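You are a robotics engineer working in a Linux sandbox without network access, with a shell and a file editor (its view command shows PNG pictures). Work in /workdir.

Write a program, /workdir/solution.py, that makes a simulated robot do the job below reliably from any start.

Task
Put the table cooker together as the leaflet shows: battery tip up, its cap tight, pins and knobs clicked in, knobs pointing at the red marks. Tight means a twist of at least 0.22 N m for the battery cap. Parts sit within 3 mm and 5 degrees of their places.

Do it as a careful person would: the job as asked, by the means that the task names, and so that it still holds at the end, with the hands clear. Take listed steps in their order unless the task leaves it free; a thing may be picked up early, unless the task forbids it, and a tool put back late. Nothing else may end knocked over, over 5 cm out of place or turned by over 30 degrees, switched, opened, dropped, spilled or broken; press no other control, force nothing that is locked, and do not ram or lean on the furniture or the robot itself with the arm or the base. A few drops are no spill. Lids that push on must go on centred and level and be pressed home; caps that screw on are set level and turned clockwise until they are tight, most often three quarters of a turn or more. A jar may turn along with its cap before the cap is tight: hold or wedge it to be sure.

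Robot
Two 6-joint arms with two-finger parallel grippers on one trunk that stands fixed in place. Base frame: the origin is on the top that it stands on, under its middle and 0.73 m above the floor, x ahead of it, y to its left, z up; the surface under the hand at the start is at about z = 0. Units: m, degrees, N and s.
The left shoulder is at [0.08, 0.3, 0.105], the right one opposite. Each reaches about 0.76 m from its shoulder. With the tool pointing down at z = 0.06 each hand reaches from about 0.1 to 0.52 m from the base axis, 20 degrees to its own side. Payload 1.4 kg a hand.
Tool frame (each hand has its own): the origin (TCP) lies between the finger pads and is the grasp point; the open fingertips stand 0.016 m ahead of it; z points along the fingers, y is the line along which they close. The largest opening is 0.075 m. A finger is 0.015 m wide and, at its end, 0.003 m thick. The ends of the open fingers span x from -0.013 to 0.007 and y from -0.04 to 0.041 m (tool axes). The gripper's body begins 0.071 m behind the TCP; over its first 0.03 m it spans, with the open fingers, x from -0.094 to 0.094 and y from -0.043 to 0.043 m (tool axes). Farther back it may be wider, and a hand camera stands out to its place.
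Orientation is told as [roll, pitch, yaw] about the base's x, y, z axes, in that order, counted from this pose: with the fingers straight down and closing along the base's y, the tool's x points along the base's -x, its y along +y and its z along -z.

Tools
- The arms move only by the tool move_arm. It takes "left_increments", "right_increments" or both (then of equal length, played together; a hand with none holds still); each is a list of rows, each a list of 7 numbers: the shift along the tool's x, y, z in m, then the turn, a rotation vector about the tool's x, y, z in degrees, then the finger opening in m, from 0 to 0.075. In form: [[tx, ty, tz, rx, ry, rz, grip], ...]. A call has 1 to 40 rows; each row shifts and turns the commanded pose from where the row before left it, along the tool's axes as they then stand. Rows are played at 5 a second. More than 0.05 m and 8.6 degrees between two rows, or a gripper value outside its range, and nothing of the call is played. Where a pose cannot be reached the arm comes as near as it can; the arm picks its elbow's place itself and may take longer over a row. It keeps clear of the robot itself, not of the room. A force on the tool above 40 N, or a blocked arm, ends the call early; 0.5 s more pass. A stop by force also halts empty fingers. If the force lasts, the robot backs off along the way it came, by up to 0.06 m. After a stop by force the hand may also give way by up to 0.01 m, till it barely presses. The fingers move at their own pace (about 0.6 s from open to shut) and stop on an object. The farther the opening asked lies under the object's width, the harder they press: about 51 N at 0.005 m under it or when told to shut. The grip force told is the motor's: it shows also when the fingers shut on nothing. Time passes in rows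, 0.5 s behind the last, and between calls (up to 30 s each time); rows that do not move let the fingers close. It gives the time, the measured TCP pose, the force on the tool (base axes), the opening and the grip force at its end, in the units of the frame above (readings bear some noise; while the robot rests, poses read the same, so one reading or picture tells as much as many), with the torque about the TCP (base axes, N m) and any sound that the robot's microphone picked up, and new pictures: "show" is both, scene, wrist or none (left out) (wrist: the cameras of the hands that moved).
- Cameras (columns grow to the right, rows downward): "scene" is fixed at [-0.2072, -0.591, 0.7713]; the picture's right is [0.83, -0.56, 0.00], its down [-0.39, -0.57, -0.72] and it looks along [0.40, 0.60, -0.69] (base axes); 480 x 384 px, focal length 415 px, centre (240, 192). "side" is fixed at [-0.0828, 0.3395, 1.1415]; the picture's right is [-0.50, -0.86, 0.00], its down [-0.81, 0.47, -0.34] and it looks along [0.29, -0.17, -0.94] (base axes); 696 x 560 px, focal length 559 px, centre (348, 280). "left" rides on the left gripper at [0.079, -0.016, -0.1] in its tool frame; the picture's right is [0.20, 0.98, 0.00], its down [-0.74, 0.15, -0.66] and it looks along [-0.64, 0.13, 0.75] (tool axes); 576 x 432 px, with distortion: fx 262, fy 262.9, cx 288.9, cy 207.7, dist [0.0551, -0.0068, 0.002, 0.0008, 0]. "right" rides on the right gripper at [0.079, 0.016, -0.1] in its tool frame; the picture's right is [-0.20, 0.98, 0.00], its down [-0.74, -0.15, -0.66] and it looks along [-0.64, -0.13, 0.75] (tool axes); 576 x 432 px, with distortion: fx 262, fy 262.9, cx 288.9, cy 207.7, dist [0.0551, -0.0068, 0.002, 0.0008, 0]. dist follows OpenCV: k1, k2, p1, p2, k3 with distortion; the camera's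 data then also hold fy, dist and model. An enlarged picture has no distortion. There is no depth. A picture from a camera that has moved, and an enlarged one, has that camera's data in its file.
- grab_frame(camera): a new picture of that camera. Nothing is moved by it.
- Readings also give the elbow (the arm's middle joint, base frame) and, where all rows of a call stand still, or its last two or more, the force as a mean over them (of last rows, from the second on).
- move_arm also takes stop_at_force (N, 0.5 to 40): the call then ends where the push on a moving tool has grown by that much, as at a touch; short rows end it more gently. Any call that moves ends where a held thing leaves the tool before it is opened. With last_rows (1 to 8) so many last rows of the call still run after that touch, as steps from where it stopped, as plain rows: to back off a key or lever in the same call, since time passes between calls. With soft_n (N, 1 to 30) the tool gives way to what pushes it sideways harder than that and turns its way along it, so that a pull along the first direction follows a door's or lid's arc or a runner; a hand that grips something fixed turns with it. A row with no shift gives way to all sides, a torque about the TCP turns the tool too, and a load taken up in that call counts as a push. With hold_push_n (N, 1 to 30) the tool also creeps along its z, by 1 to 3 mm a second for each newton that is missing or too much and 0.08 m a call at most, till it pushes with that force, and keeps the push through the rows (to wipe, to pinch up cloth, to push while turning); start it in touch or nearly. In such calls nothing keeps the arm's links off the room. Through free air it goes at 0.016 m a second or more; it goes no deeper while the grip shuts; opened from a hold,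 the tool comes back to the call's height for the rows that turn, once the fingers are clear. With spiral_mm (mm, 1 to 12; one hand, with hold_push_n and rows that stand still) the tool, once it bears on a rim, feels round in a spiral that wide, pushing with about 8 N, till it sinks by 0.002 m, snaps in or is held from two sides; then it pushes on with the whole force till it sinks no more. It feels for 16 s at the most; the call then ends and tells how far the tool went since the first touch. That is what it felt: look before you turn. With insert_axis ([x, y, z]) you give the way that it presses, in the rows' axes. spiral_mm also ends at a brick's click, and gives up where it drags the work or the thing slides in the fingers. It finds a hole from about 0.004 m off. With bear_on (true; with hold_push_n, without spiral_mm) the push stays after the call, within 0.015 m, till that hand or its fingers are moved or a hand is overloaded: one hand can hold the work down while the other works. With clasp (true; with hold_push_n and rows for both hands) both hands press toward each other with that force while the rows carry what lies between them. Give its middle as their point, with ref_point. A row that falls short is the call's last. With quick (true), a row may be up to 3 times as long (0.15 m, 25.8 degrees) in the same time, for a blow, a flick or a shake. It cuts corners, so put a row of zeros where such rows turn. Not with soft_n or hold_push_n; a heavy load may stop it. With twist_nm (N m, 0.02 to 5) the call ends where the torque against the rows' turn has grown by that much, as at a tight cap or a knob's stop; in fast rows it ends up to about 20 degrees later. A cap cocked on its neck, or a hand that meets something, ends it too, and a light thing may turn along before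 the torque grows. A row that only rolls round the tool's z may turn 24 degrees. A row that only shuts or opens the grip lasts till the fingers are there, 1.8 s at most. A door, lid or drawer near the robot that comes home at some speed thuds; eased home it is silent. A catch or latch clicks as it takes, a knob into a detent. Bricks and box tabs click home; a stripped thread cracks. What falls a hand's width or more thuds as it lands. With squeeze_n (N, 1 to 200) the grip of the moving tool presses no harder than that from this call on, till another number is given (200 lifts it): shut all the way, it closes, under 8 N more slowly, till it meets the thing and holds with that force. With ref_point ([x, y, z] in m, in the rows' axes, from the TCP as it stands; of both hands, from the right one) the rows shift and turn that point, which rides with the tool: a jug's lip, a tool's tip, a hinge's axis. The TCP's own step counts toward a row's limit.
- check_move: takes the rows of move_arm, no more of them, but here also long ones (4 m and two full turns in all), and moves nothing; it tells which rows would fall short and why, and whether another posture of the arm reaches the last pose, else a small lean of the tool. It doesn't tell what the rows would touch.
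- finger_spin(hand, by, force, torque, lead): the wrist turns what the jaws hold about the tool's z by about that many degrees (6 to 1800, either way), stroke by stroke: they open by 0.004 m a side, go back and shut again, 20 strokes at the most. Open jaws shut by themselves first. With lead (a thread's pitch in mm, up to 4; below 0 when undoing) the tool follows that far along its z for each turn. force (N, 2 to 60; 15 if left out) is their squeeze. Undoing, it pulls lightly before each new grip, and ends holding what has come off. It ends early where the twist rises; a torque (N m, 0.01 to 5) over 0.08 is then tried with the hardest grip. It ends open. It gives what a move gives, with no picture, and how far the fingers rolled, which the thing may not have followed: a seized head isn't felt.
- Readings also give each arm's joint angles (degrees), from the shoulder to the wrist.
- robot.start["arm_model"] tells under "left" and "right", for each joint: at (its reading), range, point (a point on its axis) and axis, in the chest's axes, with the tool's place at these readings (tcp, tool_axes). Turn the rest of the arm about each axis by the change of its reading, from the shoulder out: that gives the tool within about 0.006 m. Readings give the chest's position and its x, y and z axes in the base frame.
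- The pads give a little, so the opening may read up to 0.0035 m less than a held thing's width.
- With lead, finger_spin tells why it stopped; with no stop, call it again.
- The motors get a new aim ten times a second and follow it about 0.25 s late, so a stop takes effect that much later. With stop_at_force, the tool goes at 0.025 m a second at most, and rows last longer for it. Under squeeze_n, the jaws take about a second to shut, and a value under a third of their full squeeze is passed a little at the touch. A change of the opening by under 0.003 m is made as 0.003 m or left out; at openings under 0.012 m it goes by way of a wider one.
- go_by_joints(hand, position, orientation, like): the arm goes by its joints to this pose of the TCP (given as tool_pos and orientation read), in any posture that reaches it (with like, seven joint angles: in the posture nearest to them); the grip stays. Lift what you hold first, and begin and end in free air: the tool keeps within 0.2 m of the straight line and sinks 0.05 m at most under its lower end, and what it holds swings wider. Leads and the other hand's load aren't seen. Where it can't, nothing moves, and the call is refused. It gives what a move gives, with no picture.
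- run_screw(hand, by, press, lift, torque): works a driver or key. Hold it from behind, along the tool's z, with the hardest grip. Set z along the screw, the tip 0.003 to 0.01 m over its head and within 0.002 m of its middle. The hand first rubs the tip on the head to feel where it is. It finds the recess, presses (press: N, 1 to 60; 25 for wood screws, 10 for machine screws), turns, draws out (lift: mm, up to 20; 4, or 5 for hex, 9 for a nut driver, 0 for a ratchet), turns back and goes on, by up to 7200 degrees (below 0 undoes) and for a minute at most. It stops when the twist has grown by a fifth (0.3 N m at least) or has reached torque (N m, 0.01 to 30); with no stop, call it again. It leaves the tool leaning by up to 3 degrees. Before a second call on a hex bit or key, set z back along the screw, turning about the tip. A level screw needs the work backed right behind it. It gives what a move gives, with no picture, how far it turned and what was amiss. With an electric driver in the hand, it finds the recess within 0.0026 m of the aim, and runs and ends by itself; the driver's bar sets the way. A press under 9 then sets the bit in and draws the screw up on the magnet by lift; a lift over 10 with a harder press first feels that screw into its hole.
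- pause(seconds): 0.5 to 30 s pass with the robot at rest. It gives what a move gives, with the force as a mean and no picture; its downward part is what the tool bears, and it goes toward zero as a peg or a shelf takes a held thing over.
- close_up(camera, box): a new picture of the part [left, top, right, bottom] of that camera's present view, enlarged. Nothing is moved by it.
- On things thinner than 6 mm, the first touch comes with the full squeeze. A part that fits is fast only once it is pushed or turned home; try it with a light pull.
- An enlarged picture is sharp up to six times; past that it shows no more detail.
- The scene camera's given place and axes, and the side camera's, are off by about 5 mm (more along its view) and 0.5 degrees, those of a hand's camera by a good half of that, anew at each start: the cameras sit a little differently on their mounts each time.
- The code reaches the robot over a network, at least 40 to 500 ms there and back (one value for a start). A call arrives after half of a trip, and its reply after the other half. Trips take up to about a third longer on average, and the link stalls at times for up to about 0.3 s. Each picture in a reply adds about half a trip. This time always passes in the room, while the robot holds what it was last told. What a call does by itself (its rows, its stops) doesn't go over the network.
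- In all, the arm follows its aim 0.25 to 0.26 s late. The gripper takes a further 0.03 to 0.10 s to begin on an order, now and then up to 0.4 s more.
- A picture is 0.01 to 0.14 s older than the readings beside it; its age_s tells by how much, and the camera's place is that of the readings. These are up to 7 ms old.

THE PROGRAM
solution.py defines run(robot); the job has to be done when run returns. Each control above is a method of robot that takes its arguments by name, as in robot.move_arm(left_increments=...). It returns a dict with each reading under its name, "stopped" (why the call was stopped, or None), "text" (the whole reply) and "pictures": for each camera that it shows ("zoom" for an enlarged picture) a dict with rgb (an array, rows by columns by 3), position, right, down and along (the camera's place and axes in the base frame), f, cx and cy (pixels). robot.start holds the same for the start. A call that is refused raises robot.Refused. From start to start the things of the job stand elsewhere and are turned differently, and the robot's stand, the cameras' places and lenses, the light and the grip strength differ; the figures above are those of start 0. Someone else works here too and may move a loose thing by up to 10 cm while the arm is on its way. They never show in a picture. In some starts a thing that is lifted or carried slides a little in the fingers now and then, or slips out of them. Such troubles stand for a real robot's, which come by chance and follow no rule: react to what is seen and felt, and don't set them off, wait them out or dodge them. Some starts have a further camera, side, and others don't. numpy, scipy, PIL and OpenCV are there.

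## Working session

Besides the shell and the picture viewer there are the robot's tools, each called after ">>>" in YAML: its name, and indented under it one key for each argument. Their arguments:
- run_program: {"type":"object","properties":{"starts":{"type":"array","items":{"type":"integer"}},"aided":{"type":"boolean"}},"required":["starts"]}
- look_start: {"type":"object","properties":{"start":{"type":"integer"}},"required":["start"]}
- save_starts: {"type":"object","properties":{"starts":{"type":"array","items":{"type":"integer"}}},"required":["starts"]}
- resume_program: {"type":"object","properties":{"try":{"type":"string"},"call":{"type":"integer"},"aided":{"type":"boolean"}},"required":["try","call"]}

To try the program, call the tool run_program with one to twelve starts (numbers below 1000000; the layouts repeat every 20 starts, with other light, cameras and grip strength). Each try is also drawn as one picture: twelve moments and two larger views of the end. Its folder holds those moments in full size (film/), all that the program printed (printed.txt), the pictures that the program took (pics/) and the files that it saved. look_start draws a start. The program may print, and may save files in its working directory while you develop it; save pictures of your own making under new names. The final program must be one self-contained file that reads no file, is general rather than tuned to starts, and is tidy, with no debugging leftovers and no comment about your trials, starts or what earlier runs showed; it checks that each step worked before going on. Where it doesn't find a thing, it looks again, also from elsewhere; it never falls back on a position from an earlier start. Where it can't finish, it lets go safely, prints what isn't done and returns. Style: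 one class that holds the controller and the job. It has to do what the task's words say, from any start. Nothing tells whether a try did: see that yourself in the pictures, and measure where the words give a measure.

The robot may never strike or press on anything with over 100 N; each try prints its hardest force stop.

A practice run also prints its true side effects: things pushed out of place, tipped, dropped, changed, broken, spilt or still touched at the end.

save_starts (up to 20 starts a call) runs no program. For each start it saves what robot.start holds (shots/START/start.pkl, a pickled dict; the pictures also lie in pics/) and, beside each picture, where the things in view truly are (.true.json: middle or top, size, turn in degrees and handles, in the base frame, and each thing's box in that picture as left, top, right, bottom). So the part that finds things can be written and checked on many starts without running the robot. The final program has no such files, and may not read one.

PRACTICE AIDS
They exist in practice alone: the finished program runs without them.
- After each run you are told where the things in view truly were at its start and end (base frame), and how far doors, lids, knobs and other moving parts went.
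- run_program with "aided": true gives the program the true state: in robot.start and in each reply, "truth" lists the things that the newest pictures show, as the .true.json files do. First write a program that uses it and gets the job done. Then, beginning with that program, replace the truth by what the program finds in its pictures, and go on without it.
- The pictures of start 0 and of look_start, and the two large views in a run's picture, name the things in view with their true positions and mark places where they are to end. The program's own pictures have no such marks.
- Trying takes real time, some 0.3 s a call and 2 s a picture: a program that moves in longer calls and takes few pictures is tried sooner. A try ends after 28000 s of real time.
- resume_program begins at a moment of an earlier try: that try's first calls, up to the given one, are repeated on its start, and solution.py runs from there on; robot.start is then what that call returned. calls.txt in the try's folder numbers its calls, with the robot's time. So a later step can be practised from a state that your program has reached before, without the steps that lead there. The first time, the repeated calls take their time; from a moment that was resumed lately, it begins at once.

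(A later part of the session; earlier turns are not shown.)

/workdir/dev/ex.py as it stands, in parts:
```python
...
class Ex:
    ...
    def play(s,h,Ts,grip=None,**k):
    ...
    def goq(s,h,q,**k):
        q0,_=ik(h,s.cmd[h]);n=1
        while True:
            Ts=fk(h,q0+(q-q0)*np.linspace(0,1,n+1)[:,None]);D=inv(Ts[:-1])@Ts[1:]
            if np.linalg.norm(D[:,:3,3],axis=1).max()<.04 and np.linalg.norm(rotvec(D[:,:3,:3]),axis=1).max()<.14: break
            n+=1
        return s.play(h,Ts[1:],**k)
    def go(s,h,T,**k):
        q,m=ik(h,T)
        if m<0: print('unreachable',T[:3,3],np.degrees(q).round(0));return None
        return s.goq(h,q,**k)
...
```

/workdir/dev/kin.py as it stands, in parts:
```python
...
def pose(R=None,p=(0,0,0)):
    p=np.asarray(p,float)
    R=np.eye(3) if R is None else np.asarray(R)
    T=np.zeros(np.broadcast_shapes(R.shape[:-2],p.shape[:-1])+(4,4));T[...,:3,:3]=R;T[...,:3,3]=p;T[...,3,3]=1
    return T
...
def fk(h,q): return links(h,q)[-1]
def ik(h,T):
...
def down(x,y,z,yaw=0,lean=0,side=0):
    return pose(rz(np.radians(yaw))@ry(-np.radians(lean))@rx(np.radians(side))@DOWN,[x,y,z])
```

```bash
cd /workdir; cut -c1-200 runs/008_start16/printed.txt; tail -5 runs/008_start16/calls.txt
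```

```text
up e [-1.4  1.3 -1.9] d [ 0.09 -2.57  1.57  0.94 -0.15  0.14] eq [ 0.3   0.18  0.33  0.09 -0.09 -0.5 ] lag [ 0.1  -1.18  0.82  0.81 -0.71  0.36] F [6.5, -1.3, 2.6]
0 far e [-1.07 -2.25  0.3 ] d [-2.13  0.42 -0.4  -0.06  0.01  2.82] eq [-0.08 -0.12 -0.02 -0.12  0.62 -0.42] lag [-0.32  1.12 -1.13 -0.78 -0.59  1.17] F [-6.7, 4.4, -3.8]
0 0.138 e [ 0.53  0.95 -0.7 ] d [ 0.08 -0.16  3.12 -2.71 -0.62  0.42] eq [ 0.22  0.2  -0.08  0.16  0.15  0.58] lag [-0.03 -1.33  1.   -0.98 -0.89  0.47] F [5.6, -3.2, 2.1]
0 0.133 e [-0.17 -0.05 -1.9 ] d [-0.22 -0.28  1.32 -1.32 -0.15 -0.58] eq [-0.07  0.11  0.33 -0.29 -0.13 -0.22] lag [-0.27 -1.38  0.65 -0.64 -0.71 -0.53] F [7.3, -4.7, 3.2]
0 0.13 e [-0.07  0.35  1.  ] d [ 0.07 -0.14  0.4  -0.41  0.13  0.22] eq [ 0.13  0.1  -0.36  0.39  0.15 -0.01] lag [-0.1  -1.44  1.1  -1.12  0.65  0.66] F [5.7, -4.3, 2.3]
0 0.128 e [-0.47 -0.25 -0.7 ] d [-0.13 -0.12  0.84 -0.85 -0.15  0.01] eq [-0.11 -0.12  0.32 -0.26 -0.07 -0.15] lag [-0.19 -1.29  0.68 -0.74 -0.67  0.16] F [6.4, -3.9, 2.9]
0 0.126 e [-0.47 -0.05 -2.2 ] d [ 0.11  0.11  0.16 -0.2   0.07  0.15] eq [ 0.01  0.12  0.37 -0.28  0.08 -0.14] lag [-0.06  0.97  0.41 -0.54  0.61  0.01] F [2.3, -1.8, 3.3]
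0 0.118 e [-0.17  0.35  0.7 ] d [-0.01 -0.14  1.48 -1.55 -0.08  0.14] eq [ 0.01 -0.12 -0.01  0.06 -0.07 -0.13] lag [-0.15 -1.21  0.52 -0.68 -0.62  0.02] F [6.9, -5.1, 1.8]
0 up e [ 1.53 -1.35  1.3 ] d [-0.    0.18 -2.31  2.14  0.02  0.03] eq [-0.08 -0.43  0.15 -0.7  -0.06 -0.13] lag [-0.06  1.44 -1.29  1.54  0.04  0.12] F [-6.9, 4.1, -3.9]
1 far e [ 0.18 -0.15  2.3 ] d [ 1.17 -0.74  0.84 -0.07  0.   -3.06] eq [-0.63 -0.34 -0.39  0.   -0.61  0.92] lag [ 0.57 -0.9   0.91 -0.67  0.6  -1.51] F [3.8, -0.5, 4.2]
1 0.138 e [-0.52  1.35 -2.1 ] d [ 0.63  0.15  3.28 -2.71  0.61 -0.92] eq [ 0.2   0.96 -0.26  0.53 -0.26 -0.26] lag [ 0.18  0.34  1.05 -1.2   0.9  -0.98] F [1.3, -1.7, 2.6]
1 0.133 e [-0.12  0.35  0.8 ] d [-0.2  -1.01  1.43 -1.66  0.26  0.26] eq [-0.01  0.18 -0.33  0.32 -0.1   0.23] lag [-0.21 -1.18  1.31 -1.36  0.93  0.42] F [5.4, 1.2, 3.2]
1 0.13 e [-0.62 -0.25 -0.6 ] d [ 0.01 -0.2   1.03 -1.    0.1  -0.23] eq [-0.05 -0.29  0.36 -0.21 -0.04 -0.21] lag [ 0.06 -0.84  0.84 -1.06  0.93 -0.85] F [5.3, 1.2, 3.5]
1 0.128 e [ 0.78  1.25 -0.2 ] d [ 0.05  0.29  0.1  -0.25  0.04  0.21] eq [ 0.29 -0.15  0.14 -0.35 -0.02  0.13] lag [-0.05  0.78  0.81 -0.77  0.12  0.36] F [0.5, -0.3, 2.8]
1 0.126 e [1.08 0.45 0.3 ] d [-0.29  0.15  0.32 -0.11  0.02 -0.13] eq [ 0.04  0.14 -0.2  -0.07 -0.03  0.18] lag [-0.25  0.59  1.06 -0.8   0.15 -0.31] F [1.4, 0.7, 3.5]
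1 0.118 e [-2.52 -0.25 -0.4 ] d [-0.04 -0.12  2.   -1.75  0.03 -0.18] eq [-0.04  0.09  0.08  0.51 -0.05  0.1 ] lag [-0.2  -1.01  0.92 -1.33  0.15 -0.18] F [4.2, 1.7, 3.1]
1 up e [-0.22  0.25  0.8 ] d [ 0.01  0.09 -2.93  2.62  0.02 -0.03] eq [ 0.03  0.06 -0.24  0.26 -0.05  0.07] lag [-0.13  0.57 -1.    1.07  0.17 -0.29] F [-5.1, 0.2, -4.1]
2 far e [ 1.47 -0.48  0.6 ] d [-0.68  1.15 -1.1  -0.06  0.    2.79] eq [ 0.12 -0.47  0.29 -0.67  0.12 -0.8 ] lag [-0.33  1.06 -1.36 -0.51  0.02  1.2 ] F [-7.6, 0.1, -4.2]
2 0.138 e [-0.83 -0.08 -0.6 ] d [-0.12  0.25  2.71 -2.11 -0.12  0.8 ] eq [-0.13  0.12  0.05  0.15 -0.04  0.45] lag [-0.17  0.8   0.9  -0.86 -0.6   0.5 ] F [-0.9, -0.2, 2.3]
2 0.133 e [-0.63  0.22  0.9 ] d [ 0.13 -0.17  1.15 -1.3   0.04 -0.45] eq [ 0.09 -0.07 -0.11  0.25  0.12  0.07] lag [-0.05 -0.92  1.02 -1.07 -0.01 -0.98] F [6.0, -0.7, 2.8]
2 0.13 e [ 0.37 -0.08 -0.5 ] d [-0.09  0.05  0.81 -0.94 -0.12 -0.07] eq [-0.07  0.2  -0.1   0.03 -0.08  0.11] lag [-0.14  0.64  1.1  -1.02 -0.54 -0.19] F [0.5, -0.6, 2.6]
2 0.128 e [-0.53 -0.28 -1.6 ] d [ 0.07 -0.21  0.57 -0.48  0.08 -0.11] eq [ 0.05  0.03  0.36 -0.24  0.24  0.13] lag [-0.08 -0.97  0.7  -0.77  0.68 -0.19] F [6.1, -0.9, 2.4]
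2 0.126 e [ 0.37 -0.28 -0.3 ] d [-0.05 -0.04  0.1  -0.22 -0.24 -0.13] eq [-0.08  0.    0.05 -0.15 -0.02  0.1 ] lag [-0.08 -0.96  0.76 -0.7  -0.54 -0.13] F [6.0, -1.1, 2.4]
2 0.118 e [-0.23 -0.28  0.7 ] d [ 0.08  0.01  1.75 -1.67  0.02 -0.1 ] eq [-0.07  0.05 -0.2   0.25  0.02  0.11] lag [ 0.01 -0.19  0.98 -0.99  0.06 -0.17] F [3.3, 1.0, 2.1]
2 up e [ 1.87 -0.48  2.  ] d [ 0.02  0.12 -2.91  2.75 -0.01 -0.04] eq [-0.06 -0.27 -0.27 -0.29  0.03  0.12] lag [-0.02  0.97 -1.01  1.43  0.08 -0.24] F [-7.1, 0.2, -3.6]
3 far e [-5.26  2.55  0.2 ] d [-0.33  0.07  0.03 -0.05 -0.    5.43] eq [ 0.4  -0.06  0.09  1.01  0.08 -0.97] lag [-0.5   0.95  0.82 -0.75  0.02  1.61] F [-0.6, 0.8, 2.0]
3 0.138 e [-2.06  0.65 -0.4 ] d [-0.4  -0.16  2.92 -3.8  -0.08  0.97] eq [ 0.02 -0.01  0.14  0.5   0.01  0.76] lag [-0.4  -0.95  0.71 -1.42 -0.56  0.56] F [5.7, -0.6, 2.9]
3 0.133 e [-0.06 -0.25 -1.7 ] d [-0.02 -0.04  1.06 -1.65 -0.01 -0.76] eq [ 0.01 -0.02  0.4  -0.41  0.09 -0.15] lag [-0.19 -0.93  0.35 -0.86  0.02 -0.81] F [7.3, -0.6, 2.5]
3 0.13 e [ 1.24 -0.15  0.3 ] d [-0.01  0.    0.31 -0.28 -0.09  0.15] eq [ 0.04  0.11 -0.22 -0.11  0.02 -0.23] lag [-0.23 -0.12  0.7  -0.87 -0.58  0.04] F [4.3, -0.9, 3.1]
3 0.128 e [ 1.64 -0.45  1.  ] d [-0.04 -0.13  0.69 -0.34 -0.02  0.23] eq [ 0.02  0.11 -0.39  0.03  0.12  0.26] lag [-0.42 -1.04  1.02 -0.93 -0.01  0.52] F [5.9, -0.4, 3.7]
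3 0.126 e [ 0.14  0.15 -1.1 ] d [-0.02 -0.11  0.85 -0.48 -0.12 -0.26] eq [ 0.04  0.09  0.14 -0.14  0.03  0.18] lag [-0.23 -1.1   0.76 -0.78 -0.61 -1.04] F [7.0, 0.0, 3.6]
3 0.118 e [-0.86 -0.35  0.3 ] d [-0.04 -0.08  1.66 -1.68 -0.03 -0.18] eq [-0.03  0.12 -0.21  0.47  0.14  0.31] lag [-0.38 -1.19  1.01 -1.29 -0.02 -0.32] F [6.4, 0.2, 3.1]
3 up e [ 0.54 -0.35  0.2 ] d [ 0.01  0.11 -2.92  2.68 -0.05 -0.1 ] eq [-0.02 -0.02 -0.04 -0.07  0.06  0.21] lag [-0.19  0.95 -1.05  1.42  0.06 -0.3 ] F [-7.6, 1.3, -3.9]
4 far e [-4.11  0.58  1.5 ] d [-0.54  0.42 -0.51  0.1  -0.   -4.42] eq [-0.06 -0.31  0.21  0.56  0.44  0.89] lag [-0.33  1.25 -1.27  0.84 -0.35 -1.87] F [-7.1, 4.1, -4.6]
4 0.138 e [-0.11 -0.62 -1.5 ] d [ 0.06 -0.17  3.24 -3.53 -0.44 -0.89] eq [ 0.07 -0.04  0.46 -0.37  0.31 -0.39] lag [-0.08 -1.12  0.49 -0.78 -0.91 -1.22] F [7.7, -3.5, 3.5]
4 0.133 e [ 0.39 -0.92  0.7 ] d [-0.07 -0.11  0.9  -0.84 -0.31  0.39] eq [-0.13  0.09 -0.31  0.08 -0.04  0.02] lag [-0.22 -1.22  0.94 -0.98 -0.77  0.58] F [7.6, -2.0, 2.8]
4 0.13 e [-0.41 -0.72 -2.5 ] d [ 0.13 -0.17  1.1  -0.8   0.04 -0.02] eq [-0.07  0.12  0.43 -0.37  0.13 -0.03] lag [ 0.01 -1.32  0.42 -0.58 -0.19 -0.33] F [7.6, -3.8, 3.1]
4 0.128 e [ 0.29 -0.12 -1.3 ] d [ 0.07 -0.17  0.09 -0.1  -0.13  0.03] eq [ 0.04  0.09  0.19 -0.23  0.09 -0.01] lag [-0.06 -1.37  0.35 -0.46 -0.87 -0.39] F [8.7, -4.0, 2.9]
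4 0.126 e [-0.81 -0.32  0.  ] d [-0.04 -0.13  0.32 -0.24 -0.09  0.01] eq [-0.14 -0.18  0.24 -0.11 -0.09 -0.1 ] lag [-0.12 -1.16  0.17 -0.42 -0.76 -0.29] F [9.8, -4.4, 3.2]
4 0.118 e [-0.81 -0.62 -0.3 ] d [ 0.14  0.06  1.75 -1.77  0.09  0.1 ] eq [-0.1   0.17 -0.13  0.24  0.09 -0.06] lag [ 0.06  0.99  0.37 -0.69  0.67 -0.41] F [1.5, -1.1, 3.4]
4 up e [-1.11  0.38 -1.2 ] d [ 0.03  0.25 -2.5   2.19 -0.02  0.01] eq [-0.02 -0.6   1.13 -0.75  0.    0.02] lag [ 0.05  1.65 -2.34  1.76 -0.03 -0.41] F [-6.2, 3.8, -4.3]
5 far e [0.48 0.17 1.9 ] d [ 1.12 -0.99  1.25 -0.25 -0.    2.37] eq [-0.28  0.1  -0.55  0.4  -0.51 -0.25] lag [ 0.33 -1.31  0.88 -1.02  0.46  0.84] F [5.6, -2.0, 3.1]
5 0.138 e [-1.12  0.17  0.7 ] d [ 0.28 -0.26  3.44 -3.14  0.51  0.25] eq [-0.01 -0.33  0.15  0.07  0.09  0.63] lag [ 0.25 -0.96  0.57 -0.97  0.6   0.14] F [5.3, -1.5, 2.5]
5 0.133 e [ 0.68 -0.13 -2.  ] d [ 0.01  0.3   1.02 -1.2  -0.09 -0.63] eq [-0.1   0.7  -0.15  0.06 -0.14 -0.17] lag [ 0.13  0.77  0.76 -1.01 -0.65 -1.17] F [-0.4, 0.6, 2.7]
5 0.13 e [ 1.78 -0.43  0.3 ] d [ 0.1  -0.71  0.83 -0.74  0.14  0.17] eq [-0.06  0.47 -0.53  0.15  0.01 -0.23] lag [ 0.31 -1.53  1.24 -1.15  0.62 -0.39] F [6.2, 0.3, 3.4]
5 0.128 e [-0.22 -0.03 -0.5 ] d [ 0.06 -0.47  0.98 -0.61 -0.01  0.23] eq [-0.01 -0.23  0.31 -0.28 -0.02 -0.07] lag [ 0.3  -1.15  0.78 -0.82 -0.    0.4 ] F [6.2, -0.8, 3.0]
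5 0.126 e [ 0.78 -0.03 -1.1 ] d [ 0.01  0.23  0.14 -0.18  0.02  0.07] eq [ 0.01  0.26  0.   -0.17  0.01 -0.06] lag [ 0.05  0.72  0.86 -0.74 -0.07 -0.44] F [0.3, -0.5, 3.5]
5 0.118 e [ 0.48 -0.13  0.8 ] d [-0.01 -0.22  1.77 -1.65 -0.01  0.06] eq [-0.02  0.1  -0.28  0.18  0.   -0.08] lag [ 0.09 -1.32  1.14 -0.97 -0.02 -0.4 ] F [6.2, 0.2, 2.8]
5 up e [3.18 0.07 3.1 ] d [ 0.01  0.05 -2.8   2.75  0.    0.03] eq [ 0.01 -0.13 -0.74 -0.13 -0.   -0.05] lag [ 0.05  0.93 -1.26  1.66 -0.03 -0.4 ] F [-5.4, -1.3, -4.6]
6 far e [-0.27 -0.52  0.8 ] d [-2.04  0.29 -0.17 -0.05  0.    3.44] eq [ 0.28 -0.43  0.14 -0.35  0.49 -0.79] lag [-0.44  1.31 -1.63 -0.56 -0.53  1.17] F [-5.9, 2.9, -3.0]
6 0.138 e [-1.97  0.48 -2.6 ] d [-0.28  0.26  2.77 -2.39 -0.49  0.79] eq [-0.    0.28  0.36  0.21  0.27  0.43] lag [-0.36  0.9   0.7  -0.88 -0.96  0.5 ] F [0.4, 0.4, 3.3]
6 0.133 e [-0.57  0.88  0.4 ] d [ 0.   -0.32  0.81 -1.35 -0.27 -0.43] eq [ 0.13 -0.29  0.2  -0.06  0.   -0.23] lag [-0.17 -1.    0.61 -0.76 -0.88 -0.98] F [4.9, -2.8, 2.3]
6 0.13 e [ 0.53 -0.42 -0.4 ] d [-0.13  0.28  0.49 -0.63 -0.    0.23] eq [-0.    0.05  0.02 -0.14  0.07  0.23] lag [-0.36  0.93  0.65 -0.64 -0.2   0.4 ] F [0.7, 0.1, 3.0]
6 0.128 e [0.13 0.58 0.  ] d [ 0.   -0.06  0.44 -0.32 -0.07 -0.23] eq [ 0.18 -0.07  0.06 -0.06  0.07 -0.09] lag [-0.21 -1.02  0.6  -0.62 -0.95 -0.97] F [6.2, -3.4, 2.4]
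6 0.126 e [-0.77  0.28 -0.4 ] d [-0.18  0.07  0.39 -0.4  -0.07  0.09] eq [-0.03  0.08  0.04  0.16 -0.   -0.  ] lag [-0.32  0.87  0.58 -0.8  -0.92 -0.35] F [-0.2, -0.3, 2.3]
6 0.118 e [-0.07  0.88  0.3 ] d [ 0.03 -0.04  1.73 -1.98  0.    0.  ] eq [ 0.25 -0.08 -0.    0.08  0.14 -0.02] lag [ 0.04 -0.96  0.59 -0.84 -0.3  -0.25] F [3.9, -3.3, 2.1]
6 up e [ 0.73 -0.52  1.7 ] d [-0.08  0.12 -2.91  2.79 -0.05  0.01] eq [ 0.02 -0.34 -0.1  -0.19  0.08  0.05] lag [-0.36  1.24 -1.48  1.81 -0.18 -0.32] F [-4.2, 2.9, -3.4]
7 far e [ 0.83  0.66 -0.2 ] d [ 1.25 -0.3   0.39 -0.06 -0.   -3.97] eq [-0.01  0.08 -0.06 -0.14 -0.19  0.34] lag [ 0.13 -1.06  0.65 -0.67  0.04 -1.34] F [5.6, -1.0, 3.7]
7 0.138 e [-1.37 -0.04  0.5 ] d [ 0.01 -0.24  2.95 -2.59  0.19 -0.34] eq [-0.05  0.03 -0.09  0.42 -0.02 -0.1 ] lag [-0.07 -1.07  0.72 -1.13  0.65 -1.14] F [6.3, -1.2, 2.8]
7 0.133 e [0.33 0.36 0.1 ] d [ 0.05 -0.06  1.26 -1.55  0.02  0.1 ] eq [ 0.01  0.03 -0.06  0.   -0.14 -0.04] lag [ 0.12 -1.09  0.76 -1.01 -0.03 -0.4 ] F [4.7, -0.9, 3.1]
7 0.13 e [ 0.43 -0.24 -0.5 ] d [-0.01 -0.03  0.75 -0.68  0.14  0.04] eq [-0.01 -0.03  0.13 -0.23  0.04 -0.06] lag [-0.1  -1.05  0.62 -0.78  0.6  -0.33] F [6.2, -1.0, 3.4]
7 0.128 e [ 1.03  0.06 -1.6 ] d [ 0.01  0.03  0.33 -0.22 -0.04  0.06] eq [-0.03  0.59 -0.16 -0.02 -0.11 -0.08] lag [-0.1   0.54  0.82 -0.83 -0.01 -0.33] F [0.1, -0.3, 3.3]
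7 0.126 e [ 0.93 -0.04  0.  ] d [ 0.03 -0.59  0.61 -0.43  0.11  0.08] eq [ 0.    0.53 -0.46  0.29 -0.03 -0.05] lag [ 0.12 -1.58  1.23 -1.13  0.64 -0.38] F [5.8, -1.8, 2.8]
7 0.118 e [-1.07  0.16  0.  ] d [-0.   -0.48  2.23 -2.11  0.03  0.05] eq [-0.08 -0.06  0.08  0.17 -0.12 -0.03] lag [-0.04 -1.37  1.01 -1.21 -0.05 -0.37] F [6.1, -0.9, 2.1]
7 up e [0.43 0.36 1.4 ] d [ 0.03  0.1  -2.91  2.75  0.04  0.01] eq [ 0.   -0.12 -0.26  0.11 -0.15 -0.05] lag [ 0.12  0.84 -1.26  1.64 -0.04 -0.31] F [-5.3, -0.7, -3.1]
over e [2.6 0.7 0.4] d [ 0.52  1.27 -1.01 -0.23  0.01  2.88] eq [-0.02 -0.06 -0.13 -0.5  -0.21  0.28] lag [ 0.13  0.87 -1.2  -0.66  0.05  0.19] F [-7.2, -1.8, -3.4]
over e [-1.2  0.1 -0.8] d [ 0.    0.05  2.27 -2.14  0.05 -0.07] eq [-0.13 -0.06  0.29 -0.03 -0.2   0.17] lag [ 0.01  0.9   0.75 -0.78 -0.   -0.55] F [0.2, 0.3, 3.3]
touch 0.085 e [ 0.2 -0.2 -0.5] d [ 0.13  0.45  2.66 -3.32  0.2  -0.17] eq [-0.06  0.52 -0.44  0.41  0.01  0.14] lag [ 0.19  0.36  1.27 -1.2   0.62 -0.42] F [0.0, 0.5, 2.6]
touch 0.082 e [0.3 0.3 0.5] d [ 0.06 -0.42  1.   -1.08 -0.01 -0.14] eq [-0.02  0.23 -0.36  0.33 -0.1   0.18] lag [ 0.15 -1.62  1.2  -1.12 -0.04 -0.48] F [6.0, -0.6, 2.3]
touch 0.079 e [ 0.4 -1.1 -0.3] d [ 0.02 -0.12  0.92 -1.    0.1  -0.18] eq [-0.25  0.1  -0.06 -0.05  0.    0.15] lag [ 0.11 -1.49  0.89 -0.74  0.63 -0.42] F [6.5, 0.0, 1.2]
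touch 0.076 e [0.9 0.5 0.8] d [ 0.25  0.01  0.61 -0.62  0.   -0.15] eq [ 0.01  0.07 -0.29  0.12 -0.1   0.21] lag [ 0.12 -0.33  1.12 -0.91 -0.05 -0.51] F [2.6, 0.1, 2.5]
touch 0.073 e [ 0.3 -1.1 -0.3] d [-0.01  0.06  0.83 -0.78  0.1  -0.21] eq [-0.09  0.17 -0.12  0.05  0.2  -0.09] lag [-0.01  0.72  0.96 -0.84  0.43 -1.07] F [0.5, -0.3, 2.9]
touch 0.070 e [ 0.4 -0.1  2.1] d [ 0.09 -0.04  0.66 -0.71 -0.2   0.09] eq [-0.   -0.19 -0.29  0.28 -0.   -0.1 ] lag [ 0.13 -1.19  1.12 -1.07 -0.92 -0.43] F [7.5, -1.2, 3.4]
touch 0.067 e [ 0.1 -1.1  4.8] d [ 0.    0.33  0.81 -0.94  0.    0.1 ] eq [-0.16 -0.29 -0.78  0.96  0.1  -0.06] lag [ 0.04  1.17  1.61 -1.75 -0.25 -0.49] F [5.5, -0.2, 10.7]
touch 0.064 e [ 0.5 -0.2  7.9] d [ 0.16  0.43  1.3  -1.63 -0.1   0.06] eq [-0.03 -0.36 -1.42  1.67 -0.   -0.03] lag [ 0.16  1.24  2.25 -2.46 -0.92 -0.47] F [5.6, -0.1, 12.7]
touch 0.061 e [ 0.5 -1.  10.5] d [ 0.03  0.51  1.93 -2.34  0.    0.03] eq [-0.19 -0.49 -1.86  2.25 -0.   -0.09] lag [ 0.32  1.37  2.7  -3.04 -0.15 -0.39] F [5.5, 0.2, 14.7]
press 0 moved [-0.1 -0.4  0.5] dq [-0.03 -0.04 -0.06  0.1   0.1   0.07] lag [ 0.03  0.04  0.06 -0.1  -0.1  -0.07] F [-0.58, 0.12, 2.24] M [-0.05, -0.13, 0.09]
press 5 moved [ 0.  -0.2  0.4] dq [ 0.   -0.02 -0.07  0.09  0.1   0.1 ] lag [-0.    0.95  0.8  -1.34 -0.12 -0.1 ] F [-1.81, 0.18, 4.04] M [-0.02, -0.06, 0.02]
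press 10 moved [ 0.1 -0.4  0.1] dq [-0.03  0.02 -0.04  0.03  0.1   0.07] lag [ 0.03  1.85  1.5  -2.52 -0.14 -0.07] F [0.08, 0.31, 9.73] M [0.0, 0.03, -0.02]
press 15 moved [ 0.1 -0.5 -0.1] dq [-0.05  0.12 -0.11  0.09  0.1   0.05] lag [ 0.05  2.68  2.29 -3.83 -0.17 -0.05] F [-1.38, 0.57, 14.0] M [-0.03, -0.03, 0.0]
press 20 moved [ 0.2 -0.4 -0.3] dq [-0.03  0.15 -0.1   0.05  0.1   0.07] lag [ 0.03  3.58  3.01 -5.04 -0.19 -0.07] F [1.33, -0.01, 20.25] M [0.04, 0.06, -0.04]
press 10 moved [ 0.1 -0.2  0.1] dq [ 0.    0.02 -0.04  0.03  0.1   0.1 ] lag [-0.    1.85  1.5  -2.52 -0.14 -0.1 ] F [0.71, -0.2, 12.18] M [-0.03, -0.02, 0.01]
press 0 moved [-0.1 -0.5  0.5] dq [-0.06 -0.04 -0.06  0.1   0.1   0.14] lag [ 0.06  0.04  0.06 -0.1  -0.1  -0.14] F [-1.06, 0.41, 2.05] M [-0.05, -0.11, 0.04]
over e [-3.2  0.   1. ] d [ 0.05 -0.22 -2.38  2.62 -0.02 -0.01] eq [ 0.05 -0.15  0.06  0.69  0.11  0.05] lag [ 0.08 -1.23 -1.3   0.99 -0.24 -0.48] F [0.9, -0.9, -4.3]
over e [ 3.4 -0.5 -1.2] d [ 0.56 -0.41  0.31  0.05 -0.01 -4.44] eq [-0.17  0.1   0.11 -0.88  0.   -0.17] lag [ 0.27 -1.38  0.72  1.04 -0.14 -0.99] F [6.9, 0.2, 1.4]
over e [ 0.1 -0.6 -0.8] d [ 0.06  0.05  2.9  -2.73 -0.    0.06] eq [-0.14  0.11  0.07 -0.08 -0.05 -0.14] lag [ 0.36  0.78  0.69 -0.7  -0.1  -0.3 ] F [-0.3, -0.8, 3.3]
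touch 0.085 e [ 0.7 -0.5 -1.1] d [ 0.14  0.34  2.88 -3.31  0.05  0.14] eq [-0.14  0.26 -0.03 -0.13 -0.05 -0.14] lag [ 0.45  0.56  0.74 -0.6  -0.15 -0.39] F [0.6, -0.8, 4.1]
touch 0.082 e [ 0.5 -0.4 -0.2] d [ 0.14 -0.14  0.6  -0.54  0.05  0.14] eq [-0.08  0.09 -0.05 -0.04  0.   -0.18] lag [ 0.4  -1.44  0.76 -0.69 -0.19 -0.34] F [6.5, 0.4, 1.8]
touch 0.079 e [ 0.7 -0.3  0.1] d [ 0.08  0.03  0.61 -0.64  0.    0.18] eq [-0.09 -0.   -0.04 -0.09 -0.04 -0.19] lag [ 0.41  0.81  0.75 -0.64 -0.1  -0.38] F [0.3, 0.4, 2.0]
touch 0.076 e [ 0.2  0.1 -0.8] d [ 0.09  0.13  0.59 -0.59  0.04  0.19] eq [-0.03  0.02  0.14 -0.21 -0.09 -0.13] lag [ 0.34  0.79  0.57 -0.52 -0.1  -0.45] F [-1.2, -0.2, 2.8]
touch 0.073 e [ 1.  -0.3  0.1] d [ 0.03  0.11  0.4  -0.47  0.09  0.13] eq [-0.05  0.1  -0.14 -0.05  0.05 -0.15] lag [ 0.36  0.71  0.85 -0.68  0.59 -0.37] F [0.3, -0.6, 2.9]
touch 0.070 e [1.1 0.  1.6] d [ 0.05  0.04  0.68 -0.63 -0.05  0.15] eq [-0.04  0.02 -0.41  0.26 -0.04 -0.14] lag [ 0.36  0.8   1.12 -0.99 -0.06 -0.39] F [1.2, -0.2, 6.1]
touch 0.067 e [1.2 0.1 4.5] d [ 0.04  0.13  0.94 -0.94  0.04  0.14] eq [ 0.   -0.2  -0.84  0.82  0.   -0.2 ] lag [ 0.31  1.01  1.55 -1.55 -0.19 -0.33] F [2.9, 0.8, 10.0]
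touch 0.064 e [ 1.1 -0.8  7.3] d [-0.    0.36  1.36 -1.5  -0.    0.2 ] eq [-0.18 -0.37 -1.31  1.45  0.   -0.18] lag [ 0.16  1.18  2.02 -2.18 -0.15 -0.4 ] F [3.8, 2.2, 11.6]
touch 0.061 e [ 1.  -0.1 10.4] d [ 0.18  0.53  1.83 -2.13 -0.    0.18] eq [ 0.28 -0.54 -1.75  2.11  0.54 -0.12] lag [ 0.03  1.35  2.46 -2.84 -0.68 -0.45] F [3.4, 1.6, 12.0]
press 0 moved [-0.1 -0.9  0.5] dq [-0.16 -0.12  0.02  0.01  0.05  0.04] lag [ 0.16  0.12 -0.02 -0.01 -0.05 -0.04] F [-0.16, 0.4, 2.55] M [0.0, -0.1, 0.02]
press 5 moved [-0.4  0.3  0.1] dq [-0.01 -0.05  0.01  0.08 -0.13 -0.01] lag [ 0.01  0.97  0.8  -0.63 -1.03  0.02] F [-0.49, -0.03, 4.59] M [0.04, 0.02, 0.03]
press 10 moved [-0.4  0.8 -0.2] dq [ 0.03 -0.05  0.06 -0.02 -0.22  0.13] lag [-0.03  1.9   1.56 -1.08 -2.11 -0.11] F [0.3, -0.05, 9.52] M [0.02, 0.04, 0.06]
press 15 moved [-0.4  0.8 -0.5] dq [ 0.01  0.05  0.03  0.02 -0.27  0.11] lag [-0.01  2.73  2.41 -1.66 -3.24 -0.08] F [-1.01, -0.2, 14.23] M [0.01, -0.05, 0.07]
press 20 moved [-0.4  0.8 -0.8] dq [-0.02  0.14 -0.01  0.05 -0.31  0.08] lag [ 0.02  3.56  3.26 -2.24 -4.36 -0.05] F [0.27, 0.14, 19.51] M [-0.01, 0.03, 0.03]
press 10 moved [-0.3 -0.2 -0.2] dq [-0.19  0.04 -0.04  0.08 -0.27  0.01] lag [ 0.19  1.81  1.66 -1.18 -2.07  0.01] F [-1.14, 0.6, 10.86] M [-0.05, -0.09, 0.06]
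press 0 moved [-0.1 -0.7  0.6] dq [-0.07 -0.07 -0.04  0.07  0.13  0.13] lag [ 0.07  0.07  0.04 -0.07 -0.13 -0.13] F [-0.82, -0.12, 1.76] M [0.08, -0.08, 0.04]
over e [-0.5 -0.2  1.4] d [-0.04 -0.26 -2.39  2.69 -0.13 -0.  ] eq [ 0.06 -0.17 -0.12  0.24  0.13 -0.04] lag [-0.41 -1.18 -1.16  0.95 -1.06 -0.34] F [0.5, 1.0, -3.8]
99 198.3 s move_arm
100 200.2 s move_arm
101 202.2 s move_arm
102 204.2 s move_arm
103 206.7 s move_arm
```

```bash
cd /workdir
cat > solution.py <<'EOF'
import sys,pickle,time
sys.path.insert(0,'/workdir/dev')
from ex import *
np.set_printoptions(precision=2,suppress=True,linewidth=200)
W=np.radians([.35,1.1,1,.9,.8,.7])
def run(robot):
    c=Ex(robot);h='left';rng=np.random.default_rng(0);c.grip[h]=0
    qq=lambda:ik(h,c.T(h))[0];rec=[]
    T=down(.33,.25,.14,30);c.go(h,T);q0=ik(h,T)[0];c.play(h,[T]*4)
    S=np.array([1,1,-1,1,1,1])
    for k in list(range(8,20))+list(range(18,-20,-2)):
        qc=q0+W*S*k/8;c.play(h,[fk(h,qc)]);print('ramp',k,np.degrees(qq()-q0),np.degrees(qc-qq()));
    V={'a':np.linspace(2.6,.8,12)*np.resize([1,-1],12),'b':np.linspace(2,.7,16)*np.resize([1,1,-1,-1],16),'c':np.linspace(2,1,20)*np.resize([1,-1],20),'d':np.linspace(1.5,.7,24)*np.resize([1,1,-1,-1],24),'e':np.linspace(3.2,1,20)*np.resize([1,-1],20)}
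    for name,v in V.items():
      for S in(np.array([1,1,-1,1,1,1]),):
        E=[]
        for k in range(8):
            Tg=pose(T[:3,:3],T[:3,3]+rng.uniform(-.003,.003,3));qg=ik(h,Tg)[0]
            c.play(h,fk(h,np.array([qg+W*S*a for a in [0,*v,0]])))
            e=np.r_[(c.T(h)-Tg)[:3,3]*1e3,np.degrees(qq()-qg)];E.append(e);print(name,e[:3],e[3:])
        print(name,'MEAN',np.mean(E,0),'SD',np.std(E,0))
EOF
```

```text
(no output)
```

>>> run_program:
  starts: [16]

```text
start 16: the program ran to its end; ended at 227 s after 73 calls; force stops 0; side effects: none; picture: runs/009_start16/film.png
truly, at the start (base frame, m): table cooker middle [0.372, 0.34, 0.044], turned -89.0 degrees; drip pan middle [0.277, 0.102, 0.009], turned -89.0 degrees; burner head middle [0.078, 0.534, 0.01], turned 108.0 degrees; inner flame crown middle [0.655, 0.03, 0.011], turned 76.0 degrees; brass flame ring middle [0.355, 0.698, 0.006], turned -171.0 degrees; flame ring cover middle [0.47, 0.651, 0.006], turned -168.0 degrees; crown cover middle [0.568, -0.145, 0.007], turned -11.0 degrees; wind guard middle [0.491, 0.076, 0.011], turned -103.0 degrees; pot rest middle [0.445, 0.549, 0.032], turned -85.0 degrees; pot rest middle [0.407, 0.546, 0.032], turned -85.0 degrees; pot rest middle [0.369, 0.543, 0.032], turned -85.0 degrees; pot rest middle [0.331, 0.54, 0.032], turned -85.0 degrees; battery middle [0.378, -0.114, 0.031], turned 168.0 degrees; knob collar middle [0.116, -0.012, 0.004], turned -51.0 degrees; knob collar middle [0.028, -0.118, 0.004], turned 86.0 degrees; spark plug middle [0.197, 0.496, 0.006], turned -33.0 degrees
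truly, at the end (base frame, m): table cooker middle [0.372, 0.34, 0.044], turned -89.0 degrees; drip pan middle [0.277, 0.102, 0.009], turned -89.0 degrees; burner head middle [0.078, 0.534, 0.01], turned 108.0 degrees; inner flame crown middle [0.655, 0.03, 0.011], turned 76.0 degrees; brass flame ring middle [0.355, 0.698, 0.006], turned -171.0 degrees; flame ring cover middle [0.47, 0.651, 0.006], turned -168.0 degrees; crown cover middle [0.568, -0.145, 0.007], turned -11.0 degrees; wind guard middle [0.491, 0.076, 0.011], turned -103.0 degrees; pot rest middle [0.445, 0.549, 0.032], turned -85.0 degrees; pot rest middle [0.407, 0.546, 0.032], turned -85.0 degrees; pot rest middle [0.369, 0.543, 0.032], turned -85.0 degrees; pot rest middle [0.331, 0.54, 0.032], turned -85.0 degrees; battery middle [0.378, -0.114, 0.031], turned 168.0 degrees; knob collar middle [0.116, -0.012, 0.004], turned -51.0 degrees; knob collar middle [0.028, -0.118, 0.004], turned 86.0 degrees; spark plug middle [0.197, 0.496, 0.006], turned -33.0 degrees
1  0.09 -0.09]
a MEAN [ 1.11 -0.35 -2.17  0.04  0.66 -0.18 -0.    0.15 -0.02] SD [0.65 0.34 0.34 0.1  0.09 0.09 0.12 0.1  0.08]
b [ 1.11 -0.3  -1.48] [-0.01  0.54 -0.24  0.05  0.01 -0.21]
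b [ 1.21 -0.41 -1.8 ] [-0.07  0.62 -0.26  0.06 -0.07 -0.27]
b [ 0.97 -0.23 -2.01] [-0.06  0.48 -0.06 -0.08 -0.13 -0.36]
b [ 1.37 -0.45 -1.56] [-0.07  0.66 -0.36  0.11 -0.07 -0.27]
b [ 0.88 -0.64 -1.5 ] [-0.1   0.52 -0.2   0.04  0.01 -0.1 ]
b [ 1.05 -0.93 -1.53] [-0.17  0.6  -0.29  0.11 -0.07 -0.37]
b [ 1.63 -1.13 -1.45] [-0.16  0.81 -0.53  0.23 -0.01 -0.36]
b [ 1.36 -0.56 -1.44] [-0.09  0.66 -0.39  0.15 -0.07 -0.29]
b MEAN [ 1.2  -0.58 -1.6  -0.09  0.61 -0.29  0.08 -0.05 -0.28] SD [0.23 0.29 0.19 0.05 0.1  0.13 0.08 0.05 0.09]
c [ 4.   -1.9  -2.22] [-0.26  1.2  -0.82 -0.02  0.01 -0.46]
c [ 1.86 -1.46 -1.35] [-0.25  1.   -0.76  0.39 -0.04 -0.35]
c [ 1.68 -0.5  -2.1 ] [-0.03  0.79 -0.36  0.07 -0.01 -0.33]
c [ 0.52 -1.28 -1.61] [-0.22  0.7  -0.35  0.3  -0.03 -0.42]
c [ 2.57 -1.19 -1.74] [-0.14  1.01 -0.69  0.19 -0.01 -0.44]
c [ 2.12 -1.39 -2.83] [-0.22  0.82 -0.25 -0.15 -0.07 -0.52]
c [ 3.1  -1.45 -1.99] [-0.23  1.27 -0.92  0.29 -0.04 -0.33]
c [ 2.77 -0.67 -3.76] [-0.06  1.23 -0.45 -0.06  0.02 -0.15]
c MEAN [ 2.33 -1.23 -2.2  -0.18  1.   -0.57  0.13 -0.02 -0.37] SD [0.97 0.42 0.72 0.08 0.2  0.23 0.18 0.03 0.1 ]
d [ 1.96 -1.43 -1.  ] [-0.22  0.77 -0.6   0.2   0.01 -0.32]
d [ 2.35 -1.02 -1.47] [-0.12  0.83 -0.57  0.1   0.01 -0.32]
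d [ 2.11 -1.06 -1.25] [-0.14  0.91 -0.71  0.3  -0.01 -0.34]
d [ 3.02 -1.38 -1.01] [-0.18  1.   -0.88  0.23  0.01 -0.28]
d [ 2.11 -1.31 -1.07] [-0.19  0.8  -0.63  0.19  0.01 -0.29]
d [ 2.61 -1.09 -1.37] [-0.09  0.85 -0.63  0.08  0.09 -0.19]
d [ 2.24 -0.91 -1.39] [-0.1   0.81 -0.57  0.12  0.01 -0.3 ]
d [ 2.32 -1.09 -1.14] [-0.15  0.84 -0.66  0.19  0.01 -0.25]
d MEAN [ 2.34 -1.16 -1.21 -0.15  0.85 -0.66  0.18  0.02 -0.29] SD [0.31 0.17 0.17 0.04 0.07 0.09 0.07 0.03 0.04]
e [ 2.31 -1.44 -1.74] [-0.14  0.85 -0.51  0.04  0.15 -0.24]
e [ 2.17 -1.78 -1.39] [-0.23  0.89 -0.64  0.2   0.07 -0.43]
e [ 2.39 -1.74 -1.2 ] [-0.27  0.87 -0.68  0.18  0.01 -0.36]
e [ 2.57 -1.96 -1.69] [-0.27  0.89 -0.59  0.06  0.01 -0.57]
e [ 2.06 -1.79 -1.59] [-0.21  0.93 -0.61  0.21  0.13 -0.41]
e [ 2.13 -1.52 -1.3 ] [-0.19  0.87 -0.63  0.2   0.07 -0.38]
e [ 2.55 -1.58 -1.57] [-0.2   0.88 -0.61  0.09  0.01 -0.5 ]
e [ 2.2  -1.55 -1.2 ] [-0.22  1.03 -0.81  0.37  0.04 -0.32]
e MEAN [ 2.3  -1.67 -1.46 -0.21  0.9  -0.64  0.17  0.06 -0.4 ] SD [0.18 0.16 0.2  0.04 0.05 0.08 0.1  0.05 0.1 ]
```

```bash
cd /workdir; grep -E "ramp|MEAN|STOP|Error" runs/009_start16/printed.txt | cut -c1-200
```

```text
ramp 8 [ 0.41  1.15 -1.1  -0.06  0.72  0.61] [-0.06 -0.05  0.1   0.96  0.08  0.09]
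ramp 9 [ 0.43  1.11 -1.04 -0.    0.78  0.63] [-0.04  0.13 -0.09  1.01  0.12  0.16]
ramp 10 [ 0.51  1.21 -1.12  0.2   0.81  0.61] [-0.07  0.16 -0.13  0.92  0.19  0.27]
ramp 11 [ 0.51  1.18 -1.11  0.5   0.76  0.62] [-0.03  0.34 -0.26  0.73  0.34  0.35]
ramp 12 [ 0.54  1.21 -1.15  0.6   0.81  0.64] [-0.02  0.44 -0.35  0.75  0.39  0.41]
ramp 13 [ 0.51  1.16 -1.11  0.61  0.81  0.71] [ 0.06  0.63 -0.51  0.85  0.49  0.43]
ramp 14 [ 0.49  1.24 -1.24  0.79  0.79  0.69] [ 0.12  0.68 -0.51  0.78  0.61  0.53]
ramp 15 [ 0.47  1.22 -1.24  0.81  0.79  0.67] [ 0.19  0.84 -0.63  0.88  0.71  0.64]
ramp 16 [ 0.59  1.54 -1.29  1.21  0.88  0.91] [ 0.11  0.66 -0.71  0.59  0.72  0.49]
ramp 17 [ 0.59  1.54 -1.31  1.23  0.88  0.91] [ 0.15  0.8  -0.81  0.68  0.82  0.58]
ramp 18 [ 0.57  1.49 -1.27  1.16  0.82  0.88] [ 0.22  0.99 -0.98  0.86  0.98  0.7 ]
ramp 19 [ 0.62  1.98 -1.7   1.52  1.09  1.14] [ 0.21  0.63 -0.67  0.62  0.81  0.52]
ramp 18 [ 0.6   1.96 -1.7   1.54  1.09  1.12] [ 0.19  0.52 -0.55  0.49  0.71  0.46]
ramp 16 [ 0.56  1.91 -1.66  1.47  1.04  1.07] [ 0.14  0.29 -0.34  0.33  0.56  0.33]
ramp 14 [ 0.56  1.91 -1.69  1.49  1.04  1.07] [ 0.06  0.02 -0.06  0.08  0.36  0.15]
ramp 12 [ 0.44  1.89 -1.67  1.4   0.98  1.06] [ 0.08 -0.24  0.17 -0.05  0.22 -0.01]
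ramp 10 [ 0.46  1.89 -1.67  1.4   0.98  1.08] [-0.02 -0.52  0.42 -0.28  0.02 -0.2 ]
ramp 8 [ 0.43  1.8  -1.58  1.27  1.01  1.14] [-0.08 -0.7   0.58 -0.37 -0.21 -0.44]
ramp 6 [ 0.39  1.8  -1.49  1.18  1.01  1.11] [-0.13 -0.98  0.74 -0.5  -0.41 -0.58]
ramp 4 [ 0.36  1.82 -1.51  1.23  0.93  0.97] [-0.18 -1.27  1.01 -0.78 -0.53 -0.62]
ramp 2 [ 0.3   1.7  -1.14  1.04  0.85  0.82] [-0.21 -1.42  0.89 -0.81 -0.65 -0.64]
ramp 0 [ 0.34  1.66 -1.14  1.02  0.94  0.75] [-0.34 -1.66  1.14 -1.02 -0.94 -0.75]
ramp -2 [ 0.14  1.5  -1.05  0.79  0.5   0.35] [-0.23 -1.77  1.3  -1.01 -0.7  -0.52]
ramp -4 [ 0.14  1.33 -0.89  0.72  0.44  0.35] [-0.31 -1.88  1.39 -1.17 -0.84 -0.7 ]
ramp -6 [ 0.1   0.45 -0.21  0.31  0.26  0.1 ] [-0.36 -1.28  0.96 -0.98 -0.86 -0.63]
ramp -8 [ 0.1   0.4  -0.15  0.15  0.29 -0.  ] [-0.45 -1.5   1.15 -1.05 -1.09 -0.7 ]
ramp -10 [-0.01  0.24  0.2  -0.24 -0.1  -0.31] [-0.42 -1.61  1.05 -0.89 -0.9  -0.56]
ramp -12 [-0.1   0.19  0.22 -0.29 -0.16 -0.5 ] [-0.42 -1.84  1.28 -1.06 -1.04 -0.55]
ramp -14 [-0.18 -0.05  0.35 -0.4  -0.56 -0.49] [-0.43 -1.87  1.4  -1.18 -0.84 -0.74]
ramp -16 [-0.33 -0.82  0.91 -0.92 -0.73 -0.83] [-0.37 -1.38  1.09 -0.88 -0.87 -0.57]
ramp -18 [-0.31 -0.89  1.   -1.08 -0.71 -0.9 ] [-0.48 -1.58  1.25 -0.95 -1.09 -0.67]
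a MEAN [ 1.11 -0.35 -2.17  0.04  0.66 -0.18 -0.    0.15 -0.02] SD [0.65 0.34 0.34 0.1  0.09 0.09 0.12 0.1  0.08]
b MEAN [ 1.2  -0.58 -1.6  -0.09  0.61 -0.29  0.08 -0.05 -0.28] SD [0.23 0.29 0.19 0.05 0.1  0.13 0.08 0.05 0.09]
c MEAN [ 2.33 -1.23 -2.2  -0.18  1.   -0.57  0.13 -0.02 -0.37] SD [0.97 0.42 0.72 0.08 0.2  0.23 0.18 0.03 0.1 ]
d MEAN [ 2.34 -1.16 -1.21 -0.15  0.85 -0.66  0.18  0.02 -0.29] SD [0.31 0.17 0.17 0.04 0.07 0.09 0.07 0.03 0.04]
e MEAN [ 2.3  -1.67 -1.46 -0.21  0.9  -0.64  0.17  0.06 -0.4 ] SD [0.18 0.16 0.2  0.04 0.05 0.08 0.1  0.05 0.1 ]
```

```bash
cd /workdir
cat > solution.py <<'EOF'
import sys,pickle,time
sys.path.insert(0,'/workdir/dev')
from ex import *
np.set_printoptions(precision=2,suppress=True,linewidth=200)
W=np.radians([.35,1.1,1,.9,.8,.7])
def run(robot):
    c=Ex(robot);rng=np.random.default_rng(0);S=np.array([1,1,-1,1,1,1])
    alt=lambda a,b,n:np.linspace(a,b,n)*np.resize([1,-1],n)
    V={'b':np.linspace(2,.7,16)*np.resize([1,1,-1,-1],16),'b12':np.linspace(1.8,.9,12)*np.resize([1,1,-1,-1],12),'e12':alt(3.3,1.4,12),'e8':alt(3.2,1.8,8),'e16':alt(3.2,1.2,16)}
    for h,sg in(('left',1),('right',-1)):
      qq=lambda:ik(h,c.T(h))[0];c.grip[h]=0
      for T in(down(.38,.2*sg,.14,30),down(.22,.22*sg,.15,-70*sg)):
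        c.go(h,T);q0=ik(h,T)[0];L=[]
        for s in(1,-1,1,-1):
            qc=q0+s*np.radians(2.5)*S;c.goq(h,qc);c.play(h,[c.cmd[h]]*3);L.append(np.degrees(qc-qq())*S)
        L=np.array(L);w=(L[::2].mean(0)-L[1::2].mean(0))/2;print(h,'WIDTH',w,'bias',L.mean(0)*S)
        for name,v in V.items():
            E=[]
            for k in range(5):
                Tg=pose(T[:3,:3],T[:3,3]+rng.uniform(-.003,.003,3));qg=ik(h,Tg)[0]
                c.play(h,fk(h,np.array([qg+W*S*a for a in [v[0]/3,*v,0]])))
                e=np.r_[(c.T(h)-Tg)[:3,3]*1e3,np.degrees(qq()-qg)];E.append(e)
            print(h,name,'MEAN',np.mean(E,0),'SD',np.std(E,0,ddof=1))
EOF
```

```text
(no output)
```

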